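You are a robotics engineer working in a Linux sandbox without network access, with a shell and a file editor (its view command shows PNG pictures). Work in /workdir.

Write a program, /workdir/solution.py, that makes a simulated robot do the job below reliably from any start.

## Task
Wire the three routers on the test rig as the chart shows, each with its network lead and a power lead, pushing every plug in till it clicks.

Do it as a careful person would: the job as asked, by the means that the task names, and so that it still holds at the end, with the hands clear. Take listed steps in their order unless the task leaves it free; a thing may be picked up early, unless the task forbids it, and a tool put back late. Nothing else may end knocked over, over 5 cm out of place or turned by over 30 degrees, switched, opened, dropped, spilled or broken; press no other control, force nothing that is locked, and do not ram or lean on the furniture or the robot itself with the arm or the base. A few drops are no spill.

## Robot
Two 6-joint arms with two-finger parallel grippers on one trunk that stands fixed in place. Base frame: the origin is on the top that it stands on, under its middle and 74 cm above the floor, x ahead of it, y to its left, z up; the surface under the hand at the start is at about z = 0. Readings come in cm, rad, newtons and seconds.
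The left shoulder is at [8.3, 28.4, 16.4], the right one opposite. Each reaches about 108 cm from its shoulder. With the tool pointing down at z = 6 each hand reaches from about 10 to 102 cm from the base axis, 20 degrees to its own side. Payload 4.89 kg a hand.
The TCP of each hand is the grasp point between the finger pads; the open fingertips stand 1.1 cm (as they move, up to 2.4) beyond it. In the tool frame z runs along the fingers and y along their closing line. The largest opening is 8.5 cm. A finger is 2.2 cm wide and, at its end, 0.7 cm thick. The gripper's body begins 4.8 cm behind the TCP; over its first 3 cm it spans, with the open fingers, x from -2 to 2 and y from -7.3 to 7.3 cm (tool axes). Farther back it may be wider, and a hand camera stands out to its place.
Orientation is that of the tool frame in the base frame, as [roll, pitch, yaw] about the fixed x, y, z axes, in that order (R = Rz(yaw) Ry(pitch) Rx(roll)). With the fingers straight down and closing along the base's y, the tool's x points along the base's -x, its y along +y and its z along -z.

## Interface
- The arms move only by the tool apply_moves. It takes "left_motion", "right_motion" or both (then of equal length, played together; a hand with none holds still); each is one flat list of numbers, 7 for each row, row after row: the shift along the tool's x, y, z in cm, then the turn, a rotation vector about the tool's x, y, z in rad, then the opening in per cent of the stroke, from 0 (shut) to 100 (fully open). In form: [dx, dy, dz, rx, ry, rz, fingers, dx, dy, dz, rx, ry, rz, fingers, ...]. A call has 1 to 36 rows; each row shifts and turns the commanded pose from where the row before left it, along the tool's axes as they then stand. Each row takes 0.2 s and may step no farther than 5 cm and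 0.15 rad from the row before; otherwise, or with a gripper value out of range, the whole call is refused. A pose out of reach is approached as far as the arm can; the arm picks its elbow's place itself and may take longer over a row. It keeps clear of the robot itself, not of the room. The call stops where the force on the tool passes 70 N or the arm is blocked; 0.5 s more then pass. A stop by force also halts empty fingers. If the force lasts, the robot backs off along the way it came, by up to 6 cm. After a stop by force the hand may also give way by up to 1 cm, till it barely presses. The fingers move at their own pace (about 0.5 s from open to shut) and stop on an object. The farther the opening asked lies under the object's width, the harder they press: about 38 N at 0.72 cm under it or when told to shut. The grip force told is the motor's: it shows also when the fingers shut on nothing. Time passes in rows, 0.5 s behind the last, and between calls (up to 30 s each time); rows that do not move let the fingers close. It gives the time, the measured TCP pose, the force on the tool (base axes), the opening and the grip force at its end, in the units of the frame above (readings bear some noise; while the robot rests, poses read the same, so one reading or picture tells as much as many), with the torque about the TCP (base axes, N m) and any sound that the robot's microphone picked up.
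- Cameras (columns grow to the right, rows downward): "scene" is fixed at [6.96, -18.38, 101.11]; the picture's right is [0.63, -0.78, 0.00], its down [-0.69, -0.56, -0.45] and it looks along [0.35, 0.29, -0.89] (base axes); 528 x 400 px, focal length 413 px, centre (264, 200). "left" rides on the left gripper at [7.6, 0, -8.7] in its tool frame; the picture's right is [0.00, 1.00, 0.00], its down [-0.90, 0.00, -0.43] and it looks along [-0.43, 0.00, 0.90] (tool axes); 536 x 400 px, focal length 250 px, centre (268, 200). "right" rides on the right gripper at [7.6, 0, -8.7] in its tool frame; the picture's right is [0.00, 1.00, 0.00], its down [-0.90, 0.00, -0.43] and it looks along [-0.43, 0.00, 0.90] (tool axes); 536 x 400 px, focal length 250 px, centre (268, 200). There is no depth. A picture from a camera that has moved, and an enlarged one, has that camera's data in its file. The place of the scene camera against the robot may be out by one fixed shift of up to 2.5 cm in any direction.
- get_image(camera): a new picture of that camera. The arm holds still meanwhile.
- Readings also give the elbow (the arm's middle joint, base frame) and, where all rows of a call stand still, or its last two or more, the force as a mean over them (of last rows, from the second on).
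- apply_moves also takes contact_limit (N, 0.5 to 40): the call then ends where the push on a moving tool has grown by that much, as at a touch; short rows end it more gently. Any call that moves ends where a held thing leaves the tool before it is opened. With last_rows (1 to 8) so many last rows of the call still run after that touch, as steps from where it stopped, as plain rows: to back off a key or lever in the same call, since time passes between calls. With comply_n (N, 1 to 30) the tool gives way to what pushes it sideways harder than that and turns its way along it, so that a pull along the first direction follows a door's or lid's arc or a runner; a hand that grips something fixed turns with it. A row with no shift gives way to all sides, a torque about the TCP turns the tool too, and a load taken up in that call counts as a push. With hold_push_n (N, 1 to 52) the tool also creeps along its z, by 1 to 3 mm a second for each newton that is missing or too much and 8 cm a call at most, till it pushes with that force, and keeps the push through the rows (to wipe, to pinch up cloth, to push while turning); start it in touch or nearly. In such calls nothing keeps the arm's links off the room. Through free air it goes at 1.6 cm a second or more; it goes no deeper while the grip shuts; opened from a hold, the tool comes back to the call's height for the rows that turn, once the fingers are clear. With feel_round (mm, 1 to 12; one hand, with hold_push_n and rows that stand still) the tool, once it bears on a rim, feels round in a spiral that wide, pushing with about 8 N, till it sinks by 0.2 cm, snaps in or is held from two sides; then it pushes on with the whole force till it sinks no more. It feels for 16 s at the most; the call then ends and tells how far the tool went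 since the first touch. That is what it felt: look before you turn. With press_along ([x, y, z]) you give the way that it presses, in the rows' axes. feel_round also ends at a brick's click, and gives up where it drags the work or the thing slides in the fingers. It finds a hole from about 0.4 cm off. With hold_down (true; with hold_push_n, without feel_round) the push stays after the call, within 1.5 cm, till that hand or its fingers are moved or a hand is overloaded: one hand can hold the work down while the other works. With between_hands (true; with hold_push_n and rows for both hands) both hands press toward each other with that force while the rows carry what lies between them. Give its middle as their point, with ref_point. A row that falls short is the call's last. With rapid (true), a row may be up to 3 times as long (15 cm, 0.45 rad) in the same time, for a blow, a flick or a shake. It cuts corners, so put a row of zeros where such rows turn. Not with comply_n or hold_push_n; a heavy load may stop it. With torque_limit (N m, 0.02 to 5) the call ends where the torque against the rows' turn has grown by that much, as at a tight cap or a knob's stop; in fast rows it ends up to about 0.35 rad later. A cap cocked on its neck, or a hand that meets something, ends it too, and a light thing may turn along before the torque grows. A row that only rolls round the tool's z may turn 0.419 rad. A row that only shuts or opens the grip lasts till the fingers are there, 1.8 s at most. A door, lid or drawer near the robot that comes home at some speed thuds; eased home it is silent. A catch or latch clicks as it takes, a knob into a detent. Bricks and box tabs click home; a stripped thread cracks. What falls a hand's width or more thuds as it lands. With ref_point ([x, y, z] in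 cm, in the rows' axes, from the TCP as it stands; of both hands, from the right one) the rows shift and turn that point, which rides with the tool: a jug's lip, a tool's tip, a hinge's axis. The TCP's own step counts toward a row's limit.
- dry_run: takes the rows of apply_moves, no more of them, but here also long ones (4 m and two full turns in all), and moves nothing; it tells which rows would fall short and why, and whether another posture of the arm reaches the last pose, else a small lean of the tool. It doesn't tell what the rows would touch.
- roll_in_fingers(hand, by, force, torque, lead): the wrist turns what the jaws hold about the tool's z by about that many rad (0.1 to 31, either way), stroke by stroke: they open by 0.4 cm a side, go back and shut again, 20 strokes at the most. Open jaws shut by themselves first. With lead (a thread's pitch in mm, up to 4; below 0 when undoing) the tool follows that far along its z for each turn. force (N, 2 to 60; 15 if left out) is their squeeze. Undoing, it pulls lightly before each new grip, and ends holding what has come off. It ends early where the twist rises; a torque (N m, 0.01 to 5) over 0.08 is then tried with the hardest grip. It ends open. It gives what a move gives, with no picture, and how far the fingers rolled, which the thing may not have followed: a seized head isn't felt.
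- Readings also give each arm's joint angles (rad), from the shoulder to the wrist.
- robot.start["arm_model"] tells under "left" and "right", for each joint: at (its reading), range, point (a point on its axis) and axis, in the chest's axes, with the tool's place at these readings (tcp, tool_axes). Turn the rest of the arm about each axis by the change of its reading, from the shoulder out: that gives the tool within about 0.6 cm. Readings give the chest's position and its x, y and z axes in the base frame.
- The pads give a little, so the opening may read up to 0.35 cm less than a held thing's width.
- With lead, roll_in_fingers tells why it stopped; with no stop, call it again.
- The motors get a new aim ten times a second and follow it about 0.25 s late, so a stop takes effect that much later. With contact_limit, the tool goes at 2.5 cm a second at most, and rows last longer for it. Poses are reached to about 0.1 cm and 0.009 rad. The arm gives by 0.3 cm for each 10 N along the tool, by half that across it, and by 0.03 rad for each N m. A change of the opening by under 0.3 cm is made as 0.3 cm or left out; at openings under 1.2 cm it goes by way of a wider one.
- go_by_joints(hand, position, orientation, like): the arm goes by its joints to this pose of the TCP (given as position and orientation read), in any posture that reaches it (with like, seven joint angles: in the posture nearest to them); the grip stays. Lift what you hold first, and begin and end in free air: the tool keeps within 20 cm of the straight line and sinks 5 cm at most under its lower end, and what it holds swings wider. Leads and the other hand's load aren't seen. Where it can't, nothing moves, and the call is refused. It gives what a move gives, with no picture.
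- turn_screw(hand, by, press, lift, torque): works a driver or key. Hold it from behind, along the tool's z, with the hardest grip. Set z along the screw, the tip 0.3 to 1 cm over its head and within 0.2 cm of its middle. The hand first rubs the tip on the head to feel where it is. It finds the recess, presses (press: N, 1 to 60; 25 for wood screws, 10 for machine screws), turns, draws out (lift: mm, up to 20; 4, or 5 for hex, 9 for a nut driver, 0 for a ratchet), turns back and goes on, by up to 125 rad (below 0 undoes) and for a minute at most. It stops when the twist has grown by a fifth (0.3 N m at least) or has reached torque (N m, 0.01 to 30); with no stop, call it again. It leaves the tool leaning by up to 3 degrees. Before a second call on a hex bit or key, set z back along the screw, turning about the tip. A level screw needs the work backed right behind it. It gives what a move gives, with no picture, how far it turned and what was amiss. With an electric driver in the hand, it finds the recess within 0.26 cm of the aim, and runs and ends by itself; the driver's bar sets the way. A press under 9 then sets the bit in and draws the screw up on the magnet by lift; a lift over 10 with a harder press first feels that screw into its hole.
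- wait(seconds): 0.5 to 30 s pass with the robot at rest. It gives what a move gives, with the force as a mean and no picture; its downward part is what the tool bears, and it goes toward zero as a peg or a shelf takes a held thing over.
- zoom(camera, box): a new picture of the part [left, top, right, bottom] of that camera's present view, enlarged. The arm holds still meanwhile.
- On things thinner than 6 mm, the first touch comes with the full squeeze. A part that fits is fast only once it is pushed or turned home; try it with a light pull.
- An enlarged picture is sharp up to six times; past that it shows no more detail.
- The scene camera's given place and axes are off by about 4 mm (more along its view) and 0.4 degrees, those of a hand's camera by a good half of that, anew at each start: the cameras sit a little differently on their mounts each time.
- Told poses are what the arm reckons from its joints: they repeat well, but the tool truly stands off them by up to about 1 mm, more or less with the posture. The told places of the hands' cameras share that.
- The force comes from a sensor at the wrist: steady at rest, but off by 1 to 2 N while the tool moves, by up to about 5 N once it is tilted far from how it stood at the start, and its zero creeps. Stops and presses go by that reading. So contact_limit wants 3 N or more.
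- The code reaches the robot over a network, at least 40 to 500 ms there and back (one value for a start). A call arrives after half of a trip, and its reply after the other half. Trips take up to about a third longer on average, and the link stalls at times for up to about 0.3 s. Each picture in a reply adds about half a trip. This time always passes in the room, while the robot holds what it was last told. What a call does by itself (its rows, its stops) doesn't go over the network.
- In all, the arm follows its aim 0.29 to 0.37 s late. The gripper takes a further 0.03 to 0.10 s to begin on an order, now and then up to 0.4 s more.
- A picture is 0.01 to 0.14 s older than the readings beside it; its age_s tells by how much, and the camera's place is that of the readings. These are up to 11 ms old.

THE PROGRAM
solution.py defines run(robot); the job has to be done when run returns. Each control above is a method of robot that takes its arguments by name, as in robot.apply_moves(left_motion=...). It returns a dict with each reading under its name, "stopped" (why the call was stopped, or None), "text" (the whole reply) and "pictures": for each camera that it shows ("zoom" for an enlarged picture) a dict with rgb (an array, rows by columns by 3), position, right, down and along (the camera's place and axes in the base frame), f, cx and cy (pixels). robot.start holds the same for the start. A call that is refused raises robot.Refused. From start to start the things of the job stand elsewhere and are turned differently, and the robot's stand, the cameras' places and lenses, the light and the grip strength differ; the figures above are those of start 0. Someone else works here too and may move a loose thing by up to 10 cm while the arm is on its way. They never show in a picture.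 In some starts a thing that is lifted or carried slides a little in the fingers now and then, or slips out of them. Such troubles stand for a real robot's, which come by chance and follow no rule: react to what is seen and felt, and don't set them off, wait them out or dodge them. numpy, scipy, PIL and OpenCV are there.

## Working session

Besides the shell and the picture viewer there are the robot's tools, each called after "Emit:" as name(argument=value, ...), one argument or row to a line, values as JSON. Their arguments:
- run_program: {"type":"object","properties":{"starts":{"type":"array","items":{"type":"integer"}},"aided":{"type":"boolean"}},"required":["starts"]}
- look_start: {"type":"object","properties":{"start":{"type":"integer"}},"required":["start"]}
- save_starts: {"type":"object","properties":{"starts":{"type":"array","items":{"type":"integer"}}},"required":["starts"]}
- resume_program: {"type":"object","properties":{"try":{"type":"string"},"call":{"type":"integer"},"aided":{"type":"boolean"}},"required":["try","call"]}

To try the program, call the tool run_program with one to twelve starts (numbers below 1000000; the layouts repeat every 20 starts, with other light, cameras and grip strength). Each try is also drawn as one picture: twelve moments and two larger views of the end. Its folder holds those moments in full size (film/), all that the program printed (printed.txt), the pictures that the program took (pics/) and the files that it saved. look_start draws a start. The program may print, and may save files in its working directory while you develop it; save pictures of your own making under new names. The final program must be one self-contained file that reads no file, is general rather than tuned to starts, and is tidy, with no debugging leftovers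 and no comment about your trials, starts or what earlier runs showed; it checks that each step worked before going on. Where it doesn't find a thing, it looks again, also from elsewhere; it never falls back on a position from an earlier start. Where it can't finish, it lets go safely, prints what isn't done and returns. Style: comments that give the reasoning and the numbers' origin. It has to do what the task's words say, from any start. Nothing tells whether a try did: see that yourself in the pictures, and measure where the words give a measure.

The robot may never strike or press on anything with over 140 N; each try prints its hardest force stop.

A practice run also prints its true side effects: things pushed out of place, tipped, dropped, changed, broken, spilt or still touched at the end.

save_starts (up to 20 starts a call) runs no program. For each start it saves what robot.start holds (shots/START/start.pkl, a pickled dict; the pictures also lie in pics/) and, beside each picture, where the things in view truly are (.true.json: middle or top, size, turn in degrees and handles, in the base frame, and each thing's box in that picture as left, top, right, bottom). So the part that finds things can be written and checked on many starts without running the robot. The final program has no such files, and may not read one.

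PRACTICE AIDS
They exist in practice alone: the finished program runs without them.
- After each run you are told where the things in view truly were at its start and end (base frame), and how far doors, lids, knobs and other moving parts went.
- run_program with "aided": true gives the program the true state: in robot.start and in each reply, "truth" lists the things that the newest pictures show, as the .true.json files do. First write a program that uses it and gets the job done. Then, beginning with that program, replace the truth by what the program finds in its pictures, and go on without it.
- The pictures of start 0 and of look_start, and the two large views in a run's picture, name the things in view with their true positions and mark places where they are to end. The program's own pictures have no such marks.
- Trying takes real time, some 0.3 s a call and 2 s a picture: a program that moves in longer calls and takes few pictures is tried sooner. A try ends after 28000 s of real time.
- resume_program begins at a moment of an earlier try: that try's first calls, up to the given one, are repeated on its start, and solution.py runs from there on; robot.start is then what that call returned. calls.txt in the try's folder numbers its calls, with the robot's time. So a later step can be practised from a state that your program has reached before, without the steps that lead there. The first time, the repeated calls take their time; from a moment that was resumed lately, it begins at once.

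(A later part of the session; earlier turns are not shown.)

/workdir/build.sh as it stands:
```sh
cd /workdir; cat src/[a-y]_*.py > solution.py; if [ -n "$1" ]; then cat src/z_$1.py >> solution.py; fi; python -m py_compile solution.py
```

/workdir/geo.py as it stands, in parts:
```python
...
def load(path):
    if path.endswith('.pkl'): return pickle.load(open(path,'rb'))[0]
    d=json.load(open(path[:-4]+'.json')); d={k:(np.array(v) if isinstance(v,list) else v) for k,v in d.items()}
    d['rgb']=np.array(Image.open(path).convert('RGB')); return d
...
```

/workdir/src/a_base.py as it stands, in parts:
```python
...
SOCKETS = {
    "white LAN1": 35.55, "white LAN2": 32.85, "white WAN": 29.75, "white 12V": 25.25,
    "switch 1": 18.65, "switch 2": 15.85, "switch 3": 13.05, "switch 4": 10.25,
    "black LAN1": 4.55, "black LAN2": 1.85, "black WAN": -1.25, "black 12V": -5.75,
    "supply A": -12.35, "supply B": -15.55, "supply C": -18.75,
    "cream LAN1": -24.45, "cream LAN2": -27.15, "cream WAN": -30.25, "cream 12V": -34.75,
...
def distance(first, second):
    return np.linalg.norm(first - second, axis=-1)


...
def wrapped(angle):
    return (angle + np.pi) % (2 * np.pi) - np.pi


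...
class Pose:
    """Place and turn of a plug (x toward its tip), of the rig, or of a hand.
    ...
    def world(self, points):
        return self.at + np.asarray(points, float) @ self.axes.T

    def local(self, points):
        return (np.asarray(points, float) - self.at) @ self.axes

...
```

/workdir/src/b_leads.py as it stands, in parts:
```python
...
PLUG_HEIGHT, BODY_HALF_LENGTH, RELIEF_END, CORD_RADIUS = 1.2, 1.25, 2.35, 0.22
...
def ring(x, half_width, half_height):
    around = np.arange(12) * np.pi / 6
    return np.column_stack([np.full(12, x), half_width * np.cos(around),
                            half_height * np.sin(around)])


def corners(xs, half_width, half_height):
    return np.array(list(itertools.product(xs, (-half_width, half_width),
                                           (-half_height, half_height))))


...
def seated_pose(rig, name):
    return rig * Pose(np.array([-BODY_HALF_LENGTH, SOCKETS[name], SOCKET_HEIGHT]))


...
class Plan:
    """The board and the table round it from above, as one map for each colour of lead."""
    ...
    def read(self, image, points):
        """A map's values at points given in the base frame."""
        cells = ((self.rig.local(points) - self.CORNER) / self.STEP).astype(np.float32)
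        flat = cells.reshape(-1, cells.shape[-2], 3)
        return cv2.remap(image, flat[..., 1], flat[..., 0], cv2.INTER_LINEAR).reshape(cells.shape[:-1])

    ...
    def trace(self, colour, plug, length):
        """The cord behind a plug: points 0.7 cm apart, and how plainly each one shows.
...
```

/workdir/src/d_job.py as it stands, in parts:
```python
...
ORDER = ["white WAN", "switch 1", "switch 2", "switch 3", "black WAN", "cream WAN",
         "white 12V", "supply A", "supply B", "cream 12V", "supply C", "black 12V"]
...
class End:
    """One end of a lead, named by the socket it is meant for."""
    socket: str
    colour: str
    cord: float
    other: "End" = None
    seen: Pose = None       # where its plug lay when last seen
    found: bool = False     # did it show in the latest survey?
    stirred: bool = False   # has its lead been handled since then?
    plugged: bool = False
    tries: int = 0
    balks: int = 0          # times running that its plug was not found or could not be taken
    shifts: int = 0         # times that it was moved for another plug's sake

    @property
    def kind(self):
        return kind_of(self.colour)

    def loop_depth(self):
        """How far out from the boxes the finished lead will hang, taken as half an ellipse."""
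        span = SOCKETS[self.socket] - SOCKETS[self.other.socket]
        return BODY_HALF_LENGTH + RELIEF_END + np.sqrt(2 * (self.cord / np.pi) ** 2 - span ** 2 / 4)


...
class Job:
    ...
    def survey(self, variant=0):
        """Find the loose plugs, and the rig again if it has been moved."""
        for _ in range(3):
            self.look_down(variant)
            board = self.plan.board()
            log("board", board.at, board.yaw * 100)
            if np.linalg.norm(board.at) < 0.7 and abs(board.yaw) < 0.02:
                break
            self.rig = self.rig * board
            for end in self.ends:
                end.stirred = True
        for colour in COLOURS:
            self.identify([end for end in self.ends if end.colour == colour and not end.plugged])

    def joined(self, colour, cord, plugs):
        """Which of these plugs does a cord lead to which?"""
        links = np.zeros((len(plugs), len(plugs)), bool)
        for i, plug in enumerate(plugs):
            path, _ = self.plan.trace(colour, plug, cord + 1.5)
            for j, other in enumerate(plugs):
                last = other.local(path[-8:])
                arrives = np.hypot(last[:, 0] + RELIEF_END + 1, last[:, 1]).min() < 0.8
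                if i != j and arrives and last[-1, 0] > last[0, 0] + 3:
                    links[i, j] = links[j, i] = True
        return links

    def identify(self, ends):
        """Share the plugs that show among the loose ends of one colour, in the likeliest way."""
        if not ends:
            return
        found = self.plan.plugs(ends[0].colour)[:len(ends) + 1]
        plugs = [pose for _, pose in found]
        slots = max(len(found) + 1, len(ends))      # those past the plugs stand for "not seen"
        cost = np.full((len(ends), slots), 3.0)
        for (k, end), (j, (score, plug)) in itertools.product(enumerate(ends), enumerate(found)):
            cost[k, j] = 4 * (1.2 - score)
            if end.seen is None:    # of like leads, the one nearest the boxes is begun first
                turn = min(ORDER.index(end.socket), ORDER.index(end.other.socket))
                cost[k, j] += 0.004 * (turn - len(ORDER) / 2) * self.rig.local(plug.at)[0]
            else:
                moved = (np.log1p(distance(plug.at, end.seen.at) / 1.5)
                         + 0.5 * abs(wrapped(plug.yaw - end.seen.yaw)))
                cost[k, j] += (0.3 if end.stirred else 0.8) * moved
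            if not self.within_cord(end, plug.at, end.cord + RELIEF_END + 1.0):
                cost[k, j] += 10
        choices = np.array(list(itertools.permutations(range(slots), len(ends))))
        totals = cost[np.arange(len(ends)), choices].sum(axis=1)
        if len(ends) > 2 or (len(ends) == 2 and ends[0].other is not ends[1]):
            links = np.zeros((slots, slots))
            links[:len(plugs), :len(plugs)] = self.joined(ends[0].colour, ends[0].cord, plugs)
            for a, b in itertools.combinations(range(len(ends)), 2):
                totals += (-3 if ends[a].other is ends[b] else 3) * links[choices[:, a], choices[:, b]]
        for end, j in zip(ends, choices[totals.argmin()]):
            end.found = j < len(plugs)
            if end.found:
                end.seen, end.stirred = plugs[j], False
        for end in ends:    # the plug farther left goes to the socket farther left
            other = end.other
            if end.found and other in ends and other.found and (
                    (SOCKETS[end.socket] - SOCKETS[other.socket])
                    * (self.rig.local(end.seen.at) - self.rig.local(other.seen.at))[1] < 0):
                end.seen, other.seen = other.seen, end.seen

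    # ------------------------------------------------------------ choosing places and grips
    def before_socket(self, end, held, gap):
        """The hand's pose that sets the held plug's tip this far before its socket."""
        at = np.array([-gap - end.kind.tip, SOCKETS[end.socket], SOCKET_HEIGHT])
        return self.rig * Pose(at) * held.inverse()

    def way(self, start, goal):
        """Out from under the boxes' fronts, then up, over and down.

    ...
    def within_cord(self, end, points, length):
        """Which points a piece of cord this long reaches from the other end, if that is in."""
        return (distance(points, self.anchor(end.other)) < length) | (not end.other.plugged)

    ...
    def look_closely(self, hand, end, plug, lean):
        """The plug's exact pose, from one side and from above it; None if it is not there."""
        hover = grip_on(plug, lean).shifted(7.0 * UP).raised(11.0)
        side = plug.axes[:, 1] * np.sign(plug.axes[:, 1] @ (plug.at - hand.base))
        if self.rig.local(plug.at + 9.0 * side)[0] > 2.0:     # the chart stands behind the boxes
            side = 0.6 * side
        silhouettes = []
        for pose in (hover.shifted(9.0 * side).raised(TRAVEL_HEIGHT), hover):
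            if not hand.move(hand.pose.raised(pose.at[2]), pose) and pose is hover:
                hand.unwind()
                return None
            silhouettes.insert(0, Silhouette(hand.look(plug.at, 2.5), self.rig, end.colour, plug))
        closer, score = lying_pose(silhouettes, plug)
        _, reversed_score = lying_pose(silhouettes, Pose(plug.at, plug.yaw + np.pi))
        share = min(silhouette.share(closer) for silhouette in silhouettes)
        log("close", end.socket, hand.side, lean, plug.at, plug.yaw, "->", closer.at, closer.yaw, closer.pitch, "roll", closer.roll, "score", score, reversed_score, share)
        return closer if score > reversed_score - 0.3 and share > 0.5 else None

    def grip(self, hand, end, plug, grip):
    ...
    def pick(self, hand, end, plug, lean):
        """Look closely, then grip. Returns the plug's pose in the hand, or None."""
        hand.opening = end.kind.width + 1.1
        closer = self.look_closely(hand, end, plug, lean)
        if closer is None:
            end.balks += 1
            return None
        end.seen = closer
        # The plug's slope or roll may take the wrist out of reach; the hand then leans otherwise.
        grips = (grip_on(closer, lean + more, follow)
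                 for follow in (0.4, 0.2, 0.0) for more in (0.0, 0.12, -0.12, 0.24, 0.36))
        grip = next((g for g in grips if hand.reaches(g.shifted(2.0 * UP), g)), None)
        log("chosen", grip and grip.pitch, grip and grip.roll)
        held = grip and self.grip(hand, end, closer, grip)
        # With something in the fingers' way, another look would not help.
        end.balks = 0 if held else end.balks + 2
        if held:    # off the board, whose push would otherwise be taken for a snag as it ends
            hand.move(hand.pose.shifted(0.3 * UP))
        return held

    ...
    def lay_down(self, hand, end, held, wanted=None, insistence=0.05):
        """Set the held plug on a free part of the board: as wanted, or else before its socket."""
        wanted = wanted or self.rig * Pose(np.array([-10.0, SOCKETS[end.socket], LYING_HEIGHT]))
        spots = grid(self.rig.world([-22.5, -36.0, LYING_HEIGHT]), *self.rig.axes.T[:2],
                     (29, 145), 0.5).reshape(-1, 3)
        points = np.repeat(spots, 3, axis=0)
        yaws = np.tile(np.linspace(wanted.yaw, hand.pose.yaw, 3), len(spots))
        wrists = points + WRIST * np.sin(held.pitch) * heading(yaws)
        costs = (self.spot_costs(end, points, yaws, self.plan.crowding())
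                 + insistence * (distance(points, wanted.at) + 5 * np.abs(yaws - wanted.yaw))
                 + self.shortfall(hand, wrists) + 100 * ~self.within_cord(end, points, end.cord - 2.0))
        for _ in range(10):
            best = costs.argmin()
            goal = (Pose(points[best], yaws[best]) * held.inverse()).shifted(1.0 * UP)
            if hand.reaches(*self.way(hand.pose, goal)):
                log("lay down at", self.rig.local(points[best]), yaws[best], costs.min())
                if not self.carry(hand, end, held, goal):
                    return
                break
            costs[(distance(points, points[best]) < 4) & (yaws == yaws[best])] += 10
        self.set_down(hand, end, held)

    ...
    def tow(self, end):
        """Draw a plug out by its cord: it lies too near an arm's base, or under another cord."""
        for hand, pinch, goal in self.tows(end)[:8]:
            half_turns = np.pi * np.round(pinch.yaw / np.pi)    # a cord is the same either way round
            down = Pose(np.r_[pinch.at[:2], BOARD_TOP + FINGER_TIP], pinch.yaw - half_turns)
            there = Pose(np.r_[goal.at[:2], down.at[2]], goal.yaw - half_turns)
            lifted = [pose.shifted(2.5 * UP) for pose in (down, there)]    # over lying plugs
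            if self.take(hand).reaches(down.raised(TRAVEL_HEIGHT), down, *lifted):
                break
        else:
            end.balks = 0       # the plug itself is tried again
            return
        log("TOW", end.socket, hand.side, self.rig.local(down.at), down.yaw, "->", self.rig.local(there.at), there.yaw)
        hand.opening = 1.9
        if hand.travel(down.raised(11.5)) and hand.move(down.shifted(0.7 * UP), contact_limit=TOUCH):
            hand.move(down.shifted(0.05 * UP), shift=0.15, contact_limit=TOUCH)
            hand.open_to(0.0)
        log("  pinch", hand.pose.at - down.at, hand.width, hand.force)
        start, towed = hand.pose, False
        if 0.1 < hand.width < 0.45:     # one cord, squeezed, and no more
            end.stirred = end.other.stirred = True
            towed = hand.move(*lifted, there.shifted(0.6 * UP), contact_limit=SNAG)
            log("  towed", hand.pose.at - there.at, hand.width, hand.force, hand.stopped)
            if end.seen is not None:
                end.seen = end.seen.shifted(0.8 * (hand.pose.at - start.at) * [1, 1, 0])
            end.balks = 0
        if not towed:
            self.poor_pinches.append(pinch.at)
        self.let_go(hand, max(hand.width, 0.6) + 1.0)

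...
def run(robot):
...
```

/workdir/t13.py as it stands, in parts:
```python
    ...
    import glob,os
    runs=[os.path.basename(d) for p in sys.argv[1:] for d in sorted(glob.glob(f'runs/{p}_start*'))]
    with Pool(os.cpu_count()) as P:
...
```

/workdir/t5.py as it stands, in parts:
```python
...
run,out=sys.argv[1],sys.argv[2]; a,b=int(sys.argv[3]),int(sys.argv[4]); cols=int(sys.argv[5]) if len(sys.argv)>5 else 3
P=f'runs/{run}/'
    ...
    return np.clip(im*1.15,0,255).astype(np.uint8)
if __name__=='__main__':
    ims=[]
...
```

View /workdir/view/out.png

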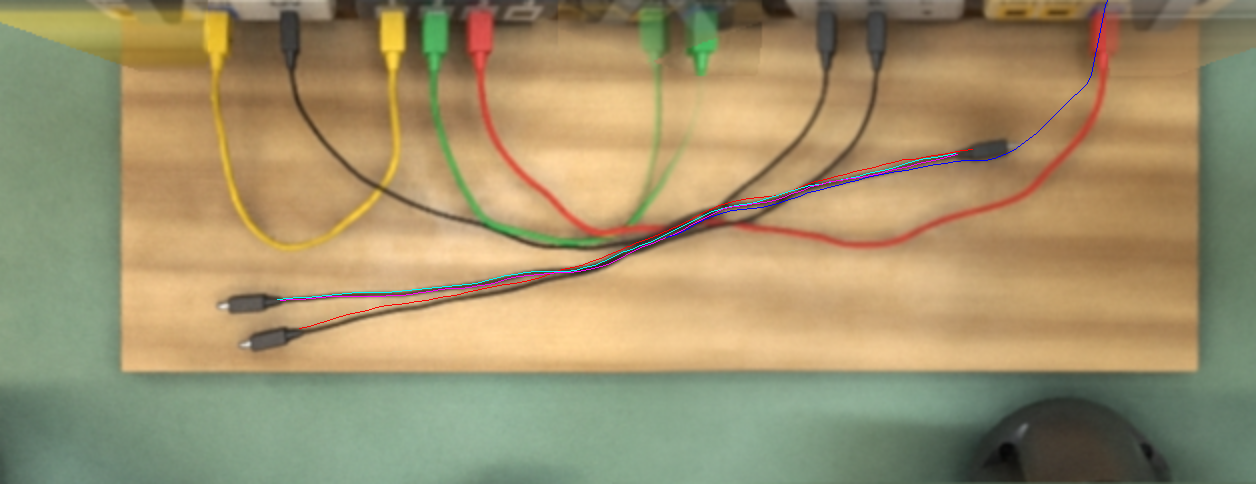

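```bash
cd /workdir && cp -r src src_031 && python - <<'EOF'
p='src/d_job.py'; s=open(p).read()
def rep(a,b):
    global s
    assert s.count(a)==1,(a,s.count(a)); s=s.replace(a,b)
rep('''    stirred: bool = False   # has its lead been handled since then?
''','''    stirred: bool = False   # has its lead been handled since then?
    traced: bool = False    # has its cord been followed from each of its plugs to the other?
''')
rep('''                end.stirred = True
        for colour''','''                end.stirred, end.traced = True, False
        for colour''')
a=s.index('    def joined(self'); b=s.index('    # ------------------------------------------------------------ choosing places')
s=s[:a]+'''    def joined(self, colour, cord, plugs):
        """For each two plugs: 1 if a cord leads from each to the other, 0.5 if only one way."""
        links = np.zeros((len(plugs), len(plugs)))
        for i, plug in enumerate(plugs):
            path, _ = self.plan.trace(colour, plug, cord + 1.5)
            for j, other in enumerate(plugs):
                last = other.local(path[-8:])
                arrives = np.hypot(last[:, 0] + RELIEF_END + 1, last[:, 1]).min() < 0.8
                links[i, j] = i != j and arrives and last[-1, 0] > last[0, 0] + 3
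        return (links + links.T) / 2

    def unlikeliness(self, end, plug, score):
        """How much speaks against a plug that shows with this score being this end's."""
        if not self.within_cord(end, plug.at, end.cord + RELIEF_END + 1.0):
            return 10.0
        if end.seen is None:    # of like leads, the one nearest the boxes is begun first
            turn = min(ORDER.index(end.socket), ORDER.index(end.other.socket))
            amiss = 0.004 * (turn - len(ORDER) / 2) * self.rig.local(plug.at)[0]
        else:       # it grows ever more slowly: one plug moved far is likelier than two moved a little
            amiss = (0.25 if end.stirred else 0.7) * (np.log1p(distance(plug.at, end.seen.at) / 0.5)
                                                      + 0.5 * abs(wrapped(plug.yaw - end.seen.yaw)))
        return amiss + 4 * (1.2 - score)

    def identify(self, ends):
        """Share the plugs that show among the loose ends of one colour, in the likeliest way."""
        if not ends:
            return
        found = self.plan.plugs(ends[0].colour)[:len(ends) + 1]
        plugs = [plug for _, plug in found]
        slots = max(len(found) + 1, len(ends))      # those past the plugs stand for "not seen"
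        cost = np.full((len(ends), slots), 3.2)
        for k, end in enumerate(ends):
            cost[k, :len(found)] = [self.unlikeliness(end, plug, score) for score, plug in found]
        choices = np.array(list(itertools.permutations(range(slots), len(ends))))
        totals = cost[np.arange(len(ends)), choices].sum(axis=1)
        links = np.zeros((slots, slots))
        if any(end.other is not other for end, other in itertools.combinations(ends, 2)):
            links[:len(plugs), :len(plugs)] = self.joined(ends[0].colour, ends[0].cord, plugs)
        for (a, first), (b, second) in itertools.combinations(enumerate(ends), 2):
            # Cords that come to run side by side mislead the tracing. So a lead that has been
            # traced once is from then on known chiefly by where its plugs lay.
            trust = 0.4 if first.traced or second.traced else 3.0
            totals += (-trust if first.other is second else trust) * links[choices[:, a], choices[:, b]]
        chosen = dict(zip(ends, choices[totals.argmin()]))
        for end, j in chosen.items():
            end.found = j < len(plugs)
            if end.found:
                end.seen, end.stirred = plugs[j], False
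                end.traced |= links[j, chosen.get(end.other, j)] == 1
        for end in ends:    # the plug farther left goes to the socket farther left
            other = end.other
            if end.found and other in ends and other.found and (
                    (SOCKETS[end.socket] - SOCKETS[other.socket])
                    * (self.rig.local(end.seen.at) - self.rig.local(other.seen.at))[1] < 0):
                end.seen, other.seen = other.seen, end.seen

'''+s[b:]
rep('''        return closer if score > reversed_score - 0.3 and share > 0.5 else None
''','''        # A plug scores 10 or more, and less back to front; two cords side by side 6 either way.
        return closer if share > 0.5 and score - reversed_score > (-0.3 if score > 8.5 else 1.0) else None
''')
rep('''        closer = self.look_closely(hand, end, plug, lean)
        if closer is None:
            end.balks += 1
            return None
        end.seen = closer
''','''        closer = end.seen = self.look_closely(hand, end, plug, lean)
        if closer is None:
            end.balks += 1
            return None
''')
open(p,'w').write(s)
EOF
sh build.sh; cat > t15.py <<'EOF'
# replay identify over the surveys of runs and compare with the logged assignment
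import sys, re, ast
from multiprocessing import Pool
def one(run):
    g={}
    sys.argv=['x',run,'x','0','99','3']
    exec(open('t5.py').read().split("if __name__")[0],g)
    S,np,rig,pairs,L=g['S'],g['np'],g['rig'],g['pairs'],g['L']
    job=S.Job.__new__(S.Job); job.rig=rig
    E={}
    for colour,cord,*so in S.CHART:
        a,b=(S.End(x,colour,cord) for x in so); a.other,b.other=b,a; E[a.socket]=a; E[b.socket]=b
    job.ends=[E[x] for x in S.ORDER]; k=0; out=[]
    num=g['num']
    for l in L:
        w=l.split()
        if w[0]=='survey':
            d=ast.literal_eval(l[l.index('{'):])
            fx=[S.seated_pose(rig,e.socket).world(S.corners((-1.6,1.6),1.0,0.9)) for e in job.ends if e.plugged]
            fx+=[np.array([0,y,0])+np.vstack([S.ring(z,10.5,10.5) for z in (0,15)])[:,::-1]+[8.3,0,0] for y in (28.4,-28.4)]
            job.plan=S.Plan([v for _,v in pairs[k]],rig,fx)
            for c in S.COLOURS: job.identify([e for e in job.ends if e.colour==c and not e.plugged])
            for n,v in d.items():
                e=E[n]; now=rig.local(e.seen.at)[:2].round(1) if e.found else None
                if (v is None)!=(now is None) or (v and np.hypot(*(now-v[:2]))>1): out.append(f'  {k} {n} log {v} now {now}')
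            if k==0 and not all(e.traced for e in job.ends if e.colour=='black'): out.append('  not all traced at first')
            k+=1
        elif w[0] in('close','TOW'):
            e=E[' '.join(w[1:3])]; e.stirred=e.other.stirred=True
        elif l.startswith('lay down'):
            n=num(l); e.seen=rig*S.Pose(np.array(n[:3]),n[3])
        elif w[0]=='PLUGGED': e.plugged=True
    return run+' '+str(k)+''.join('\n'+o for o in out)
if __name__=='__main__':
    import glob,os
    runs=[os.path.basename(d) for p in sys.argv[1:] for d in sorted(glob.glob(f'runs/{p}_start*'))]
    with Pool(os.cpu_count()) as P:
        for r in P.imap(one,runs): print(r,flush=True)
EOF
time OMP_NUM_THREADS=1 python t15.py 031 030
```

```text
031_start33 24
  not all traced at first
  16 cream 12V log (-22.2, -17.4, -90) now [-15.   2.]
  16 supply C log (-21.9, 34.8, 90) now [-21.9  33.6]
  19 black 12V log (-15.0, 1.6, 105) now [-19.1  28.7]
  20 black 12V log (-15.1, 1.4, 105) now [-19.2  28.8]
  21 black 12V log (-15.2, 1.9, 105) now [-19.2  28.8]
031_start37 17
  0 cream 12V log (-22.2, -24.1, -90) now [-31.7 -42. ]
  0 supply C log (-22.4, 28.1, 90) now [-26.9 -37.2]
  not all traced at first
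  1 cream 12V log (-22.2, -24.1, -90) now [-31.9 -41.8]
  1 supply C log (-22.4, 28.1, 90) now [-26.9 -37.3]
  2 cream 12V log (-22.2, -24.1, -90) now [-31.9 -42.3]
  2 supply C log (-22.4, 28.1, 90) now [-26.9 -36.9]
  3 cream 12V log (-22.2, -24.1, -90) now [-32.1 -42. ]
  3 supply C log (-22.4, 28.1, 90) now None
  4 cream 12V log (-22.2, -24.1, -90) now [-32.1 -42. ]
  4 supply C log (-22.4, 28.1, 90) now [-26.9 -36.8]
  5 cream 12V log (-22.2, -24.2, -90) now [-32.1 -41.8]
  5 supply C log (-22.4, 28.1, 90) now None
  6 cream 12V log (-22.2, -24.1, -90) now [-32.1 -42. ]
  6 supply C log (-22.4, 28.1, 90) now [-26.9 -37.2]
  7 cream 12V log (-22.4, -24.2, -90) now [-32.1 -42. ]
  7 supply C log (-22.4, 28.1, 90) now [-26.9 -36.9]
  8 cream 12V log (-22.2, -24.1, -90) now [-31.9 -41.8]
  8 supply C log (-22.4, 28.1, 90) now [-26.9 -37. ]
  9 cream 12V log (-22.2, -24.1, -90) now [-32.1 -42. ]
  9 supply C log (-22.4, 27.9, 90) now [-26.9 -36.9]
  10 cream 12V log (-22.2, -24.1, -90) now [-32. -42.]
  10 supply C log (-22.4, 28.1, 90) now [-26.9 -37.2]
  11 cream 12V log (-22.2, -24.1, -90) now [-31.9 -42.1]
  11 supply C log (-22.4, 28.1, 90) now None
  12 cream 12V log (-22.4, -24.2, -90) now [-32.1 -42.3]
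  12 supply C log (-22.4, 27.9, 90) now [-26.9 -36.9]
  13 cream 12V log (-22.4, -24.2, -90) now [-31.7 -42. ]
  13 supply C log (-22.4, 28.1, 90) now [-26.9 -36.7]
031_start38 14
031_start39 17
  0 cream 12V log (-22.2, -24.2, -90) now [-32.4 -42. ]
  0 supply C log (-22.4, 28.1, 90) now [-27.1 -36.7]
  not all traced at first
  1 cream 12V log (-22.2, -24.2, -90) now [-32.2 -41.8]
  1 supply C log (-22.4, 28.1, 90) now [-27.1 -37. ]
  2 cream 12V log (-22.4, -24.2, -90) now [-32.1 -42.3]
  2 supply C log (-22.4, 28.1, 90) now [-27.1 -36.7]
  3 cream 12V log (-22.4, -24.2, -90) now [-32.2 -41.8]
  3 supply C log (-22.4, 28.1, 90) now [-27.2 -36.9]
  4 cream 12V log (-22.4, -24.2, -90) now [-32. -42.]
  4 supply C log (-22.4, 28.1, 90) now [-27.1 -37. ]
  5 cream 12V log (-22.2, -24.1, -90) now None
  5 supply C log (-22.4, 28.1, 90) now [-27.1 -36.6]
  6 cream 12V log (-22.4, -24.2, -90) now [-32.4 -42. ]
  6 supply C log (-22.4, 28.1, 90) now [-27.1 -36.7]
  7 cream 12V log (-22.2, -24.2, -90) now [-32.2 -41.8]
  7 supply C log (-22.4, 27.9, 90) now [-27.1 -36.9]
  8 cream 12V log (-22.2, -24.2, -90) now [-31.9 -42.2]
  8 supply C log (-22.4, 28.1, 90) now [-27.1 -36.6]
  9 cream 12V log (-22.2, -24.1, -90) now [-32.  -41.7]
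  9 supply C log (-22.4, 28.1, 90) now [-27.2 -36.6]
  10 cream 12V log (-22.4, -24.1, -90) now [-32.1 -42.3]
  10 supply C log (-22.4, 28.1, 90) now None
  11 cream 12V log (-22.2, -24.2, -90) now [-32.1 -42.2]
  11 supply C log (-22.4, 28.1, 90) now [-27.1 -36.9]
  12 cream 12V log (-22.4, -24.2, -90) now [-32.4 -42. ]
  12 supply C log (-22.4, 28.1, 90) now [-27.2 -36.4]
  13 cream 12V log (-22.2, -24.1, -90) now [-31.9 -42.2]
  13 supply C log (-22.4, 28.1, 90) now [-27.1 -36.7]
031_start40 13
031_start43 17
  0 supply B log (-19.2, -31.1, -90) now [-32.4 -42.8]
  0 cream 12V log (-22.2, -24.2, -90) now [-19.2 -31.1]
  0 supply C log (-22.4, 28.1, 90) now [-19.4  21. ]
  0 black 12V log (-19.4, 21.0, 90) now None
  not all traced at first
  1 supply B log (-19.2, -31.1, -90) now None
  1 cream 12V log (-22.2, -24.2, -90) now [-19.2 -31.1]
  1 supply C log (-22.4, 28.1, 90) now [-19.4  21.2]
  1 black 12V log (-19.4, 21.2, 90) now [-32.4 -42.9]
  2 supply B log (-19.2, -31.3, -90) now None
  2 cream 12V log (-22.2, -24.2, -90) now [-19.2 -31.1]
  2 supply C log (-22.4, 28.1, 90) now [-19.4  21. ]
  2 black 12V log (-19.2, 21.0, 90) now [-32.4 -42.9]
  3 supply B log (-19.2, -31.3, -90) now None
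  3 cream 12V log (-22.2, -24.2, -90) now [-19.2 -31.3]
  3 supply C log (-22.4, 28.1, 90) now [-19.4  21.2]
  3 black 12V log (-19.2, 21.2, 90) now [-32.4 -42.9]
  4 supply B log (-19.2, -31.4, -90) now [-32.4 -42.8]
  4 cream 12V log (-22.2, -24.2, -90) now [-19.2 -31.3]
  4 supply C log (-22.4, 28.1, 90) now [-19.4  21. ]
  4 black 12V log (-19.2, 21.0, 90) now None
  5 supply B log (-19.2, -31.3, -90) now None
  5 cream 12V log (-22.2, -24.2, -90) now [-19.2 -31.3]
  5 supply C log (-22.4, 28.1, 90) now [-19.4  21. ]
  5 black 12V log (-19.2, 21.0, 90) now [-32.4 -42.9]
  6 supply B log (-19.2, -31.1, -90) now None
  6 cream 12V log (-22.2, -24.2, -90) now [-19.2 -31.1]
  6 supply C log (-22.4, 28.1, 90) now [-19.4  21. ]
  6 black 12V log (-19.4, 21.2, 90) now [-32.4 -42.9]
  7 supply B log (-19.2, -31.1, -90) now None
  7 cream 12V log (-22.2, -24.2, -90) now [-19.2 -31.1]
  7 supply C log (-22.4, 27.9, 90) now [-19.4  21. ]
  7 black 12V log (-19.4, 21.0, 90) now [-32.4 -42.9]
  8 supply B log (-19.2, -31.1, -90) now [-32.4 -42.8]
  8 cream 12V log (-22.2, -24.2, -90) now [-19.2 -31.1]
  8 supply C log (-22.4, 28.1, 90) now [-19.4  21. ]
  8 black 12V log (-19.4, 21.0, 90) now None
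  9 supply B log (-19.4, -31.3, -90) now [-32.2 -42.6]
  9 cream 12V log (-22.4, -24.2, -90) now [-19.2 -31.1]
  9 supply C log (-22.5, 28.1, 90) now [-19.4  21. ]
  9 black 12V log (-19.5, 21.0, 90) now None
  10 supply B log (-19.2, -31.3, -90) now None
  10 cream 12V log (-22.2, -24.2, -90) now [-19.2 -31.1]
  10 supply C log (-22.2, 28.1, 90) now [-19.4  21. ]
  10 black 12V log (-19.2, 21.0, 90) now [-32.4 -42.9]
  11 supply B log (-19.4, -31.4, -90) now None
  11 cream 12V log (-22.4, -24.2, -90) now [-19.2 -31.4]
  11 supply C log (-22.4, 27.9, 90) now [-19.4  21. ]
  11 black 12V log (-19.4, 21.0, 90) now [-32.4 -42.8]
  12 cream 12V log (-22.4, -24.2, -90) now None
  12 supply C log (-22.4, 27.9, 90) now [-32.4 -42.9]
  13 cream 12V log (-22.4, -24.2, -90) now None
  13 supply C log (-22.4, 28.1, 90) now [-32.4 -42.8]
031_start46 15
  2 black 12V log None now [-31.7 -26.8]
  3 black 12V log None now [-32.2 -26.3]
  4 black 12V log None now [-31.9 -26.6]
  5 black 12V log (-19.4, 21.0, 90) now [-32.2 -25.7]
  6 black 12V log (-19.4, 21.0, 90) now [-31.7 -26.8]
  7 black 12V log (-19.4, 21.0, 90) now [-31.7 -27.4]
  8 black 12V log (-19.4, 21.0, 90) now [-32.2 -26. ]
  9 black 12V log (-19.4, 21.0, 90) now [-31.7 -26.8]
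031_start47 13
031_start48 15
031_start49 13
030_start12 15
  0 white 12V log (-16.1, 30.9, 90) now None
  0 supply A log (-16.1, -21.1, -90) now None
  0 supply B log (-19.4, -31.1, -90) now [-16.1 -21.1]
  0 cream 12V log (-22.4, -24.1, -90) now [-19.4 -31.1]
  0 supply C log (-22.4, 28.1, 90) now [-19.4  21. ]
  0 black 12V log (-19.4, 21.0, 90) now [-16.1  31.1]
  not all traced at first
  1 white 12V log (-16.1, 30.9, 90) now [-32.2 -42.1]
  1 supply A log (-16.2, -21.1, -90) now None
  1 supply B log (-19.4, -31.1, -90) now [-16.2 -21.1]
  1 cream 12V log (-22.4, -24.2, -90) now [-19.4 -31.1]
  1 supply C log (-22.4, 28.1, 90) now [-19.5  20.9]
  1 black 12V log (-19.5, 20.9, 95) now [-16.1  30.9]
  2 white 12V log (-16.1, 31.1, 90) now None
  2 supply A log (-16.1, -21.1, -90) now [-32.4 -41.8]
  2 supply B log (-19.4, -31.3, -90) now [-16.2 -21.1]
  2 cream 12V log (-22.2, -24.1, -90) now [-19.4 -31.3]
  2 supply C log (-22.2, 27.9, 90) now [-19.5  20.9]
  2 black 12V log (-19.5, 20.9, 95) now [-16.1  31.1]
  3 white 12V log (-16.1, 31.1, 90) now None
  3 supply A log (-16.2, -21.1, -90) now None
  3 supply B log (-19.4, -31.1, -90) now [-16.2 -21.1]
  3 cream 12V log (-22.4, -24.2, -90) now [-19.4 -31.1]
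  3 supply C log (-22.4, 27.9, 90) now [-19.7  21. ]
  3 black 12V log (-19.7, 21.0, 95) now [-16.1  31.1]
  4 white 12V log (-16.1, 31.1, 90) now [-32.4 -42.1]
  4 supply A log (-16.2, -21.1, -90) now None
  4 supply B log (-19.4, -31.1, -90) now [-16.2 -21.1]
  4 cream 12V log (-22.4, -24.1, -90) now [-19.4 -31.1]
  4 supply C log (-22.4, 27.9, 90) now [-19.5  20.9]
  4 black 12V log (-19.5, 20.9, 95) now [-16.1  31.1]
  5 white 12V log (-16.1, 30.9, 90) now None
  5 supply A log (-16.2, -21.1, -90) now None
  5 supply B log (-19.4, -31.1, -90) now [-16.2 -21.1]
  5 cream 12V log (-22.4, -24.2, -90) now [-19.4 -31.1]
  5 supply C log (-22.4, 28.1, 90) now [-19.2  21. ]
  5 black 12V log (-19.4, 21.0, 90) now [-16.1  31.1]
  6 white 12V log (-16.1, 31.1, 90) now None
  6 supply A log (-16.1, -21.2, -90) now [-32.4 -41.7]
  6 supply B log (-19.2, -31.1, -90) now [-16.2 -21.1]
  6 cream 12V log (-22.2, -24.1, -90) now [-19.4 -31.1]
  6 supply C log (-22.4, 28.1, 90) now [-19.4  21. ]
  6 black 12V log (-19.2, 21.0, 90) now [-16.1  30.9]
  7 white 12V log (-16.1, 30.9, 90) now None
  7 supply A log (-13.0, -20.5, -70) now [-32.4 -41.8]
  7 supply B log (-19.2, -31.0, -90) now [-13.  -20.5]
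  7 cream 12V log (-22.2, -24.1, -90) now [-19.4 -31.3]
  7 supply C log (-22.4, 28.1, 90) now [-19.4  21. ]
  7 black 12V log (-19.2, 21.0, 90) now [-16.1  31.1]
  8 supply A log (-12.8, -19.3, -75) now None
  8 supply B log (-19.4, -31.3, -90) now [-32.4 -42. ]
  8 cream 12V log (-22.4, -24.2, -90) now [-19.4 -31.1]
  8 supply C log (-22.4, 28.1, 90) now [-19.4  21. ]
  8 black 12V log (-19.4, 21.0, 90) now [-12.8 -19.3]
  9 supply B log (-19.2, -31.1, -90) now [-32.2 -42.1]
  9 cream 12V log (-22.2, -24.1, -90) now [-19.4 -31.1]
  9 supply C log (-22.2, 27.9, 90) now [-19.4  21. ]
  9 black 12V log (-19.2, 21.0, 90) now None
  10 supply B log (-19.2, -23.0, -90) now [-32.4 -41.8]
  10 cream 12V log (-22.2, -24.1, -90) now [-19.4 -23. ]
  10 supply C log (-22.4, 28.1, 90) now None
  11 cream 12V log (-22.2, -24.1, -90) now None
  11 supply C log (-22.2, 27.9, 90) now None
030_start14 17
  0 cream 12V log (-22.1, -24.4, -90) now [-32.5 -42.5]
  0 supply C log (-22.4, 28.1, 90) now [-26.9 -37.3]
  not all traced at first
  1 cream 12V log (-22.2, -24.4, -90) now [-32.2 -42. ]
  1 supply C log (-22.4, 27.9, 90) now None
  2 cream 12V log (-22.1, -24.4, -90) now [-32.1 -42. ]
  2 supply C log (-22.4, 28.1, 90) now None
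  3 cream 12V log (-22.1, -24.4, -90) now [-32.  -42.2]
  3 supply C log (-22.2, 27.9, 90) now [-26.9 -37. ]
  4 cream 12V log (-22.1, -24.2, -90) now [-32. -42.]
  4 supply C log (-22.2, 27.9, 90) now [-26.9 -36.9]
  5 cream 12V log (-22.1, -24.4, -90) now [-32.4 -42.3]
  5 supply C log (-22.4, 28.1, 90) now [-26.9 -37.6]
  6 cream 12V log (-22.1, -24.2, -90) now [-32.  -42.2]
  6 supply C log (-22.4, 27.9, 90) now [-26.9 -37.3]
  7 cream 12V log (-22.2, -24.2, -90) now [-31.9 -42.2]
  7 supply C log (-22.4, 28.1, 90) now None
  8 cream 12V log (-22.2, -24.2, -90) now [-31.9 -42. ]
  8 supply C log (-22.4, 28.1, 90) now None
  9 cream 12V log (-22.2, -24.2, -90) now [-31.9 -41.8]
  9 supply C log (-22.4, 28.1, 90) now [-26.9 -37.3]
  10 cream 12V log (-22.1, -24.4, -90) now [-32.1 -42. ]
  10 supply C log (-22.4, 28.1, 90) now [-26.9 -37.8]
  11 cream 12V log (-22.2, -24.2, -90) now [-31.7 -42.3]
  11 supply C log (-22.4, 28.1, 90) now [-26.9 -37.5]
  12 cream 12V log (-22.2, -24.2, -90) now [-32.1 -42. ]
  12 supply C log (-22.5, 28.1, 90) now [-26.9 -37.2]
  13 cream 12V log (-22.4, -24.2, -90) now [-31.7 -42. ]
  13 supply C log (-22.5, 28.2, 90) now [-26.9 -37.2]
030_start15 17
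  0 white 12V log (-16.2, 31.1, 90) now [-31.7 -43.7]
  0 supply A log (-16.1, -21.2, -90) now None
  0 supply B log (-19.2, -31.1, -90) now [-16.1 -21.2]
  0 cream 12V log (-22.2, -24.2, -90) now [-19.2 -31.1]
  0 supply C log (-22.4, 28.1, 90) now [-19.4  21. ]
  0 black 12V log (-19.4, 21.0, 90) now [-16.2  31.1]
  not all traced at first
  1 white 12V log (-16.2, 31.1, 90) now None
  1 supply A log (-16.1, -21.2, -90) now [-31.7 -43.4]
  1 supply B log (-19.2, -31.1, -90) now [-16.1 -21.2]
  1 cream 12V log (-22.2, -24.1, -90) now [-19.2 -31.1]
  1 supply C log (-22.4, 28.1, 90) now [-19.4  21.2]
  1 black 12V log (-19.4, 21.2, 90) now [-16.2  31.1]
  2 white 12V log (-16.2, 31.1, 90) now None
  2 supply A log (-16.1, -21.2, -90) now [-31.6 -43.2]
  2 supply B log (-19.2, -31.0, -90) now [-16.1 -21.2]
  2 cream 12V log (-22.2, -24.1, -90) now [-19.4 -31.3]
  2 supply C log (-22.4, 28.1, 90) now [-19.4  21.2]
  2 black 12V log (-19.4, 21.2, 90) now [-16.2  31.1]
  3 white 12V log (-16.1, 30.9, 90) now [-31.6 -43.5]
  3 supply A log (-16.1, -21.1, -90) now None
  3 supply B log (-19.2, -31.1, -90) now [-16.1 -21.1]
  3 cream 12V log (-22.2, -24.2, -90) now [-19.4 -31.3]
  3 supply C log (-22.4, 28.1, 90) now [-19.4  21.2]
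  3 black 12V log (-19.2, 21.2, 90) now [-16.2  31.2]
  4 white 12V log (-16.2, 31.1, 90) now None
  4 supply A log (-16.1, -21.2, -90) now [-31.7 -43.2]
  4 supply B log (-19.2, -31.0, -90) now [-16.1 -21.2]
  4 cream 12V log (-22.2, -24.2, -90) now [-19.2 -31.1]
  4 supply C log (-22.4, 28.1, 90) now [-19.2  21.2]
  4 black 12V log (-19.2, 21.2, 85) now [-16.2  31.1]
  5 white 12V log (-15.8, 31.1, 90) now None
  5 supply A log (-16.1, -21.2, -90) now [-31.7 -43.4]
  5 supply B log (-19.2, -31.1, -90) now [-16.1 -21.2]
  5 cream 12V log (-22.2, -24.2, -90) now [-19.2 -31.1]
  5 supply C log (-22.4, 28.1, 90) now [-19.4  21.2]
  5 black 12V log (-19.4, 21.2, 90) now [-15.8  31.1]
  6 white 12V log (-15.8, 30.9, 90) now [-31.6 -43.4]
  6 supply A log (-16.1, -21.2, -90) now None
  6 supply B log (-19.4, -31.3, -90) now [-16.1 -21.2]
  6 cream 12V log (-22.2, -24.1, -90) now [-19.2 -31.1]
  6 supply C log (-22.5, 28.1, 90) now [-19.4  21. ]
  6 black 12V log (-19.4, 21.0, 90) now [-15.6  31.1]
  7 white 12V log (-15.6, 31.2, 90) now None
  7 supply A log (-16.1, -21.2, -90) now [-31.7 -43.5]
  7 supply B log (-19.2, -31.0, -90) now [-16.1 -21.2]
  7 cream 12V log (-22.2, -24.1, -90) now [-19.2 -31.1]
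  7 supply C log (-22.4, 28.1, 90) now [-19.4  21. ]
  7 black 12V log (-19.4, 21.2, 90) now [-15.6  31.2]
  8 white 12V log (-15.8, 30.9, 90) now None
  8 supply A log (-16.1, -22.0, -90) now [-31.9 -43.4]
  8 supply B log (-19.2, -31.0, -90) now [-16.1 -22.1]
  8 cream 12V log (-22.2, -24.1, -90) now [-19.2 -31.1]
  8 supply C log (-22.4, 28.1, 90) now [-19.4  21. ]
  8 black 12V log (-19.4, 21.0, 90) now [-15.6  31.1]
  9 white 12V log (-15.8, 31.1, 90) now [-31.6 -43.2]
  9 supply A log (-12.8, -20.6, -70) now None
  9 supply B log (-19.2, -31.0, -90) now [-12.8 -20.8]
  9 cream 12V log (-22.2, -24.1, -90) now [-19.2 -31. ]
  9 supply C log (-22.4, 28.1, 90) now [-19.4  21. ]
  9 black 12V log (-19.4, 21.2, 90) now [-15.6  31.1]
  10 supply A log (-12.6, -19.6, -75) now None
  10 supply B log (-19.2, -31.0, -90) now [-31.7 -43.5]
  10 cream 12V log (-22.2, -24.2, -90) now [-19.2 -31.1]
  10 supply C log (-22.4, 28.1, 90) now [-19.4  21. ]
  10 black 12V log (-19.4, 21.2, 90) now [-12.8 -19.3]
  11 supply B log (-19.2, -31.0, -90) now [-31.7 -43.5]
  11 cream 12V log (-22.2, -24.1, -90) now [-19.2 -31.1]
  11 supply C log (-22.4, 28.1, 90) now [-19.4  21. ]
  11 black 12V log (-19.4, 21.2, 90) now None
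  12 supply B log (-19.4, -24.2, -95) now [-31.7 -43.4]
  12 cream 12V log (-22.2, -24.1, -90) now [-19.4 -24.4]
  12 supply C log (-22.4, 28.1, 90) now None
  13 cream 12V log (-22.2, -23.9, -90) now None
  13 supply C log (-22.4, 28.1, 90) now [-18.2  26.7]
  13 black 12V log (-18.2, 26.9, 90) now [-31.7 -43.2]
030_start16 16
  0 cream 12V log (-22.4, -24.1, -90) now [-32.5 -41.7]
  0 supply C log (-22.4, 28.1, 90) now [-27.5 -36.7]
  not all traced at first
  1 cream 12V log (-22.4, -24.1, -90) now [-32.3 -41.7]
  1 supply C log (-22.4, 27.9, 90) now [-27.4 -36.7]
  2 cream 12V log (-22.5, -24.1, -90) now [-32.5 -41.7]
  2 supply C log (-22.5, 28.1, 90) now [-27.4 -36.7]
  3 cream 12V log (-22.4, -24.2, -90) now [-32.5 -41.8]
  3 supply C log (-22.4, 27.9, 90) now [-27.4 -36.6]
  4 cream 12V log (-22.4, -24.1, -90) now [-32.3 -41.7]
  4 supply C log (-22.5, 28.1, 90) now [-27.4 -36.6]
  5 cream 12V log (-22.4, -24.2, -90) now [-32.5 -41.7]
  5 supply C log (-22.4, 28.1, 90) now [-27.5 -36.7]
  6 cream 12V log (-22.4, -24.2, -90) now [-32.5 -41.7]
  6 supply C log (-22.4, 27.9, 90) now [-27.5 -36.7]
  7 cream 12V log (-22.4, -24.2, -90) now [-32.3 -41.5]
  7 supply C log (-22.4, 27.9, 90) now [-27.4 -36.6]
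  8 cream 12V log (-22.4, -24.2, -90) now [-32.7 -41.7]
  8 supply C log (-22.4, 28.1, 90) now [-27.4 -36.5]
  9 cream 12V log (-22.5, -24.2, -90) now [-32.2 -41.5]
  9 supply C log (-22.5, 28.2, 90) now [-27.4 -36.6]
  10 cream 12V log (-22.4, -24.2, -90) now [-32.3 -41.5]
  10 supply C log (-22.4, 28.1, 90) now [-27.4 -36.6]
  11 cream 12V log (-22.4, -24.2, -90) now [-32.2 -41.7]
  11 supply C log (-22.4, 28.1, 90) now [-27.4 -36.7]
  12 cream 12V log (-22.4, -24.1, -90) now [-32.5 -41.7]
  12 supply C log (-22.4, 28.1, 90) now [-27.4 -36.6]
030_start22 17
  0 supply B log (-19.2, -31.3, -90) now [-32.5 -42.2]
  0 cream 12V log (-22.2, -24.2, -90) now [-19.2 -31.3]
  0 supply C log (-22.4, 28.1, 90) now [-19.4  21. ]
  0 black 12V log (-19.4, 21.0, 90) now None
  not all traced at first
  1 supply B log (-19.2, -31.1, -90) now None
  1 cream 12V log (-22.2, -24.2, -90) now [-19.2 -31.1]
  1 supply C log (-22.4, 28.1, 90) now [-19.4  21. ]
  1 black 12V log (-19.4, 21.0, 90) now [-32.2 -42.3]
  2 supply B log (-19.2, -31.3, -90) now [-32.4 -42. ]
  2 cream 12V log (-22.2, -24.2, -90) now [-19.2 -31.1]
  2 supply C log (-22.4, 28.1, 90) now [-19.4  21. ]
  2 black 12V log (-19.2, 21.0, 90) now None
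  3 supply B log (-19.2, -31.3, -90) now None
  3 cream 12V log (-22.2, -24.1, -90) now [-19.4 -31.3]
  3 supply C log (-22.4, 28.1, 90) now [-19.4  21. ]
  3 black 12V log (-19.2, 21.0, 90) now None
  4 supply B log (-19.2, -31.1, -90) now None
  4 cream 12V log (-22.2, -24.2, -90) now [-19.2 -31.3]
  4 supply C log (-22.4, 27.9, 90) now [-19.4  21.2]
  4 black 12V log (-19.4, 21.0, 90) now [-32.2 -42.2]
  5 supply B log (-19.2, -31.1, -90) now None
  5 cream 12V log (-22.2, -24.2, -90) now [-19.2 -31.1]
  5 supply C log (-22.4, 28.1, 90) now [-19.4  21.2]
  5 black 12V log (-19.4, 21.2, 90) now None
  6 supply B log (-19.2, -31.3, -90) now [-32.4 -42. ]
  6 cream 12V log (-22.2, -24.2, -90) now [-19.2 -31.3]
  6 supply C log (-22.4, 28.1, 90) now [-19.4  21. ]
  6 black 12V log (-19.4, 21.0, 90) now None
  7 supply B log (-19.4, -31.3, -90) now None
  7 cream 12V log (-22.4, -24.2, -90) now [-19.2 -31. ]
  7 supply C log (-22.4, 27.9, 90) now [-19.4  21. ]
  7 black 12V log (-19.4, 21.0, 90) now [-32.  -42.3]
  8 supply B log (-19.4, -31.4, -90) now None
  8 cream 12V log (-22.4, -24.2, -90) now [-19.4 -31.4]
  8 supply C log (-22.4, 27.9, 90) now [-19.4  21. ]
  8 black 12V log (-19.4, 21.0, 90) now [-32.2 -42.3]
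  9 supply B log (-19.2, -31.3, -90) now None
  9 cream 12V log (-22.4, -24.2, -90) now [-19.2 -31.3]
  9 supply C log (-22.4, 28.1, 90) now [-19.4  21. ]
  9 black 12V log (-19.4, 21.0, 90) now None
  10 supply B log (-19.2, -31.1, -90) now None
  10 cream 12V log (-22.4, -24.1, -90) now [-19.2 -31.1]
  10 supply C log (-22.4, 27.9, 90) now [-19.4  21. ]
  10 black 12V log (-19.4, 21.0, 90) now [-32.2 -42.3]
  11 supply B log (-19.4, -31.3, -90) now [-27.1 -37.2]
  11 cream 12V log (-22.4, -24.2, -90) now [-19.4 -31.3]
  11 supply C log (-22.4, 28.1, 90) now [-19.4  21. ]
  11 black 12V log (-19.4, 21.0, 90) now None
  12 cream 12V log (-22.4, -24.2, -90) now [-27.1 -36.7]
  12 supply C log (-22.4, 27.9, 90) now None
  13 cream 12V log (-22.4, -24.2, -90) now [-32.  -42.5]
  13 supply C log (-22.4, 27.9, 90) now None
030_start25 15
  0 cream 12V log (-22.5, -24.4, -90) now [-32.2 -44.6]
  0 supply C log (-22.4, 28.1, 90) now [-31.6  52. ]
  not all traced at first
  1 cream 12V log (-22.5, -24.2, -90) now None
  1 supply C log (-22.4, 28.1, 90) now [-31.4  51.7]
  2 cream 12V log (-22.4, -24.4, -90) now None
  2 supply C log (-22.4, 28.1, 90) now [-31.6  52. ]
  3 cream 12V log (-22.5, -24.4, -90) now [-32.2 -44.8]
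  3 supply C log (-22.4, 28.1, 90) now [-31.6  51.9]
  4 cream 12V log (-22.4, -24.4, -90) now None
  4 supply C log (-22.4, 28.1, 90) now [-31.4  51.7]
  5 cream 12V log (-22.4, -24.4, -90) now [-32.2 -44.6]
  5 supply C log (-22.4, 28.1, 90) now [-31.6  51.9]
  6 cream 12V log (-22.5, -24.2, -90) now None
  6 supply C log (-22.4, 28.2, 90) now [-31.6  51.9]
  7 cream 12V log (-22.4, -24.2, -90) now None
  7 supply C log (-22.2, 28.2, 90) now [-31.7  52.4]
  8 cream 12V log (-22.5, -24.4, -90) now None
  8 supply C log (-22.4, 28.1, 90) now [-31.6  51.9]
  9 cream 12V log (-22.5, -24.2, -90) now [-32.1 -44.3]
  9 supply C log (-22.4, 28.2, 90) now [-31.6  52. ]
  10 cream 12V log (-22.4, -24.2, -90) now [-32.  -44.5]
  10 supply C log (-22.4, 28.2, 90) now [-31.4  51.7]
  11 cream 12V log (-22.4, -24.1, -90) now [-32.1 -44.5]
  11 supply C log (-22.4, 28.2, 90) now [-31.4  51.9]
real	2m6.864s
user	3m57.985s
sys	0m3.634s
```

```bash
cd /workdir && python - <<'EOF'
s=open('t15.py').read()
s=s.replace("fx+=[np.array([0,y,0])+np.vstack([S.ring(z,10.5,10.5) for z in (0,15)])[:,::-1]+[8.3,0,0] for y in (28.4,-28.4)]",
"fx+=[b+np.vstack([S.ring(z,10.5,10.5) for z in (0,15)])[:,::-1] for b in bases]")
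s=s.replace("    E={}\n","    st=g['pickle'].load(open(f'shots/{int(run.split(\"start\")[1])%20}/start.pkl','rb'))\n    bases=[(np.array(st['chest position'])+st['arm_model'][s]['point'][0])*[1,1,0] for s in ('left','right')]\n    E={}\n")
s=s.replace("for o in out)","for o in out[:5])")
open('t15.py','w').write(s)
EOF
time OMP_NUM_THREADS=1 python t15.py 031 030 | head -60
```

```text
031_start33 24
  19 black 12V log (-15.0, 1.6, 105) now [-19.1  28.7]
  20 black 12V log (-15.1, 1.4, 105) now [-19.2  28.8]
  21 black 12V log (-15.2, 1.9, 105) now [-19.2  28.8]
031_start37 17
031_start38 14
031_start39 17
031_start40 13
031_start43 17
031_start46 15
031_start47 13
031_start48 15
031_start49 13
030_start12 15
030_start14 17
030_start15 17
030_start16 16
030_start22 17
030_start25 15
real	2m3.136s
user	3m56.436s
sys	0m2.896s
```

```bash
cd /workdir && python - <<'EOF'
p='src/d_job.py'; s=open(p).read()
a='''            end.balks = 0       # the plug itself is tried again
'''
b='''            end.balks, end.seen = 0, None       # the plug itself is sought afresh
'''
assert s.count(a)==1
open(p,'w').write(s.replace(a,b))
EOF
sh build.sh && python -c "import solution"
```

```text
(no output)
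```

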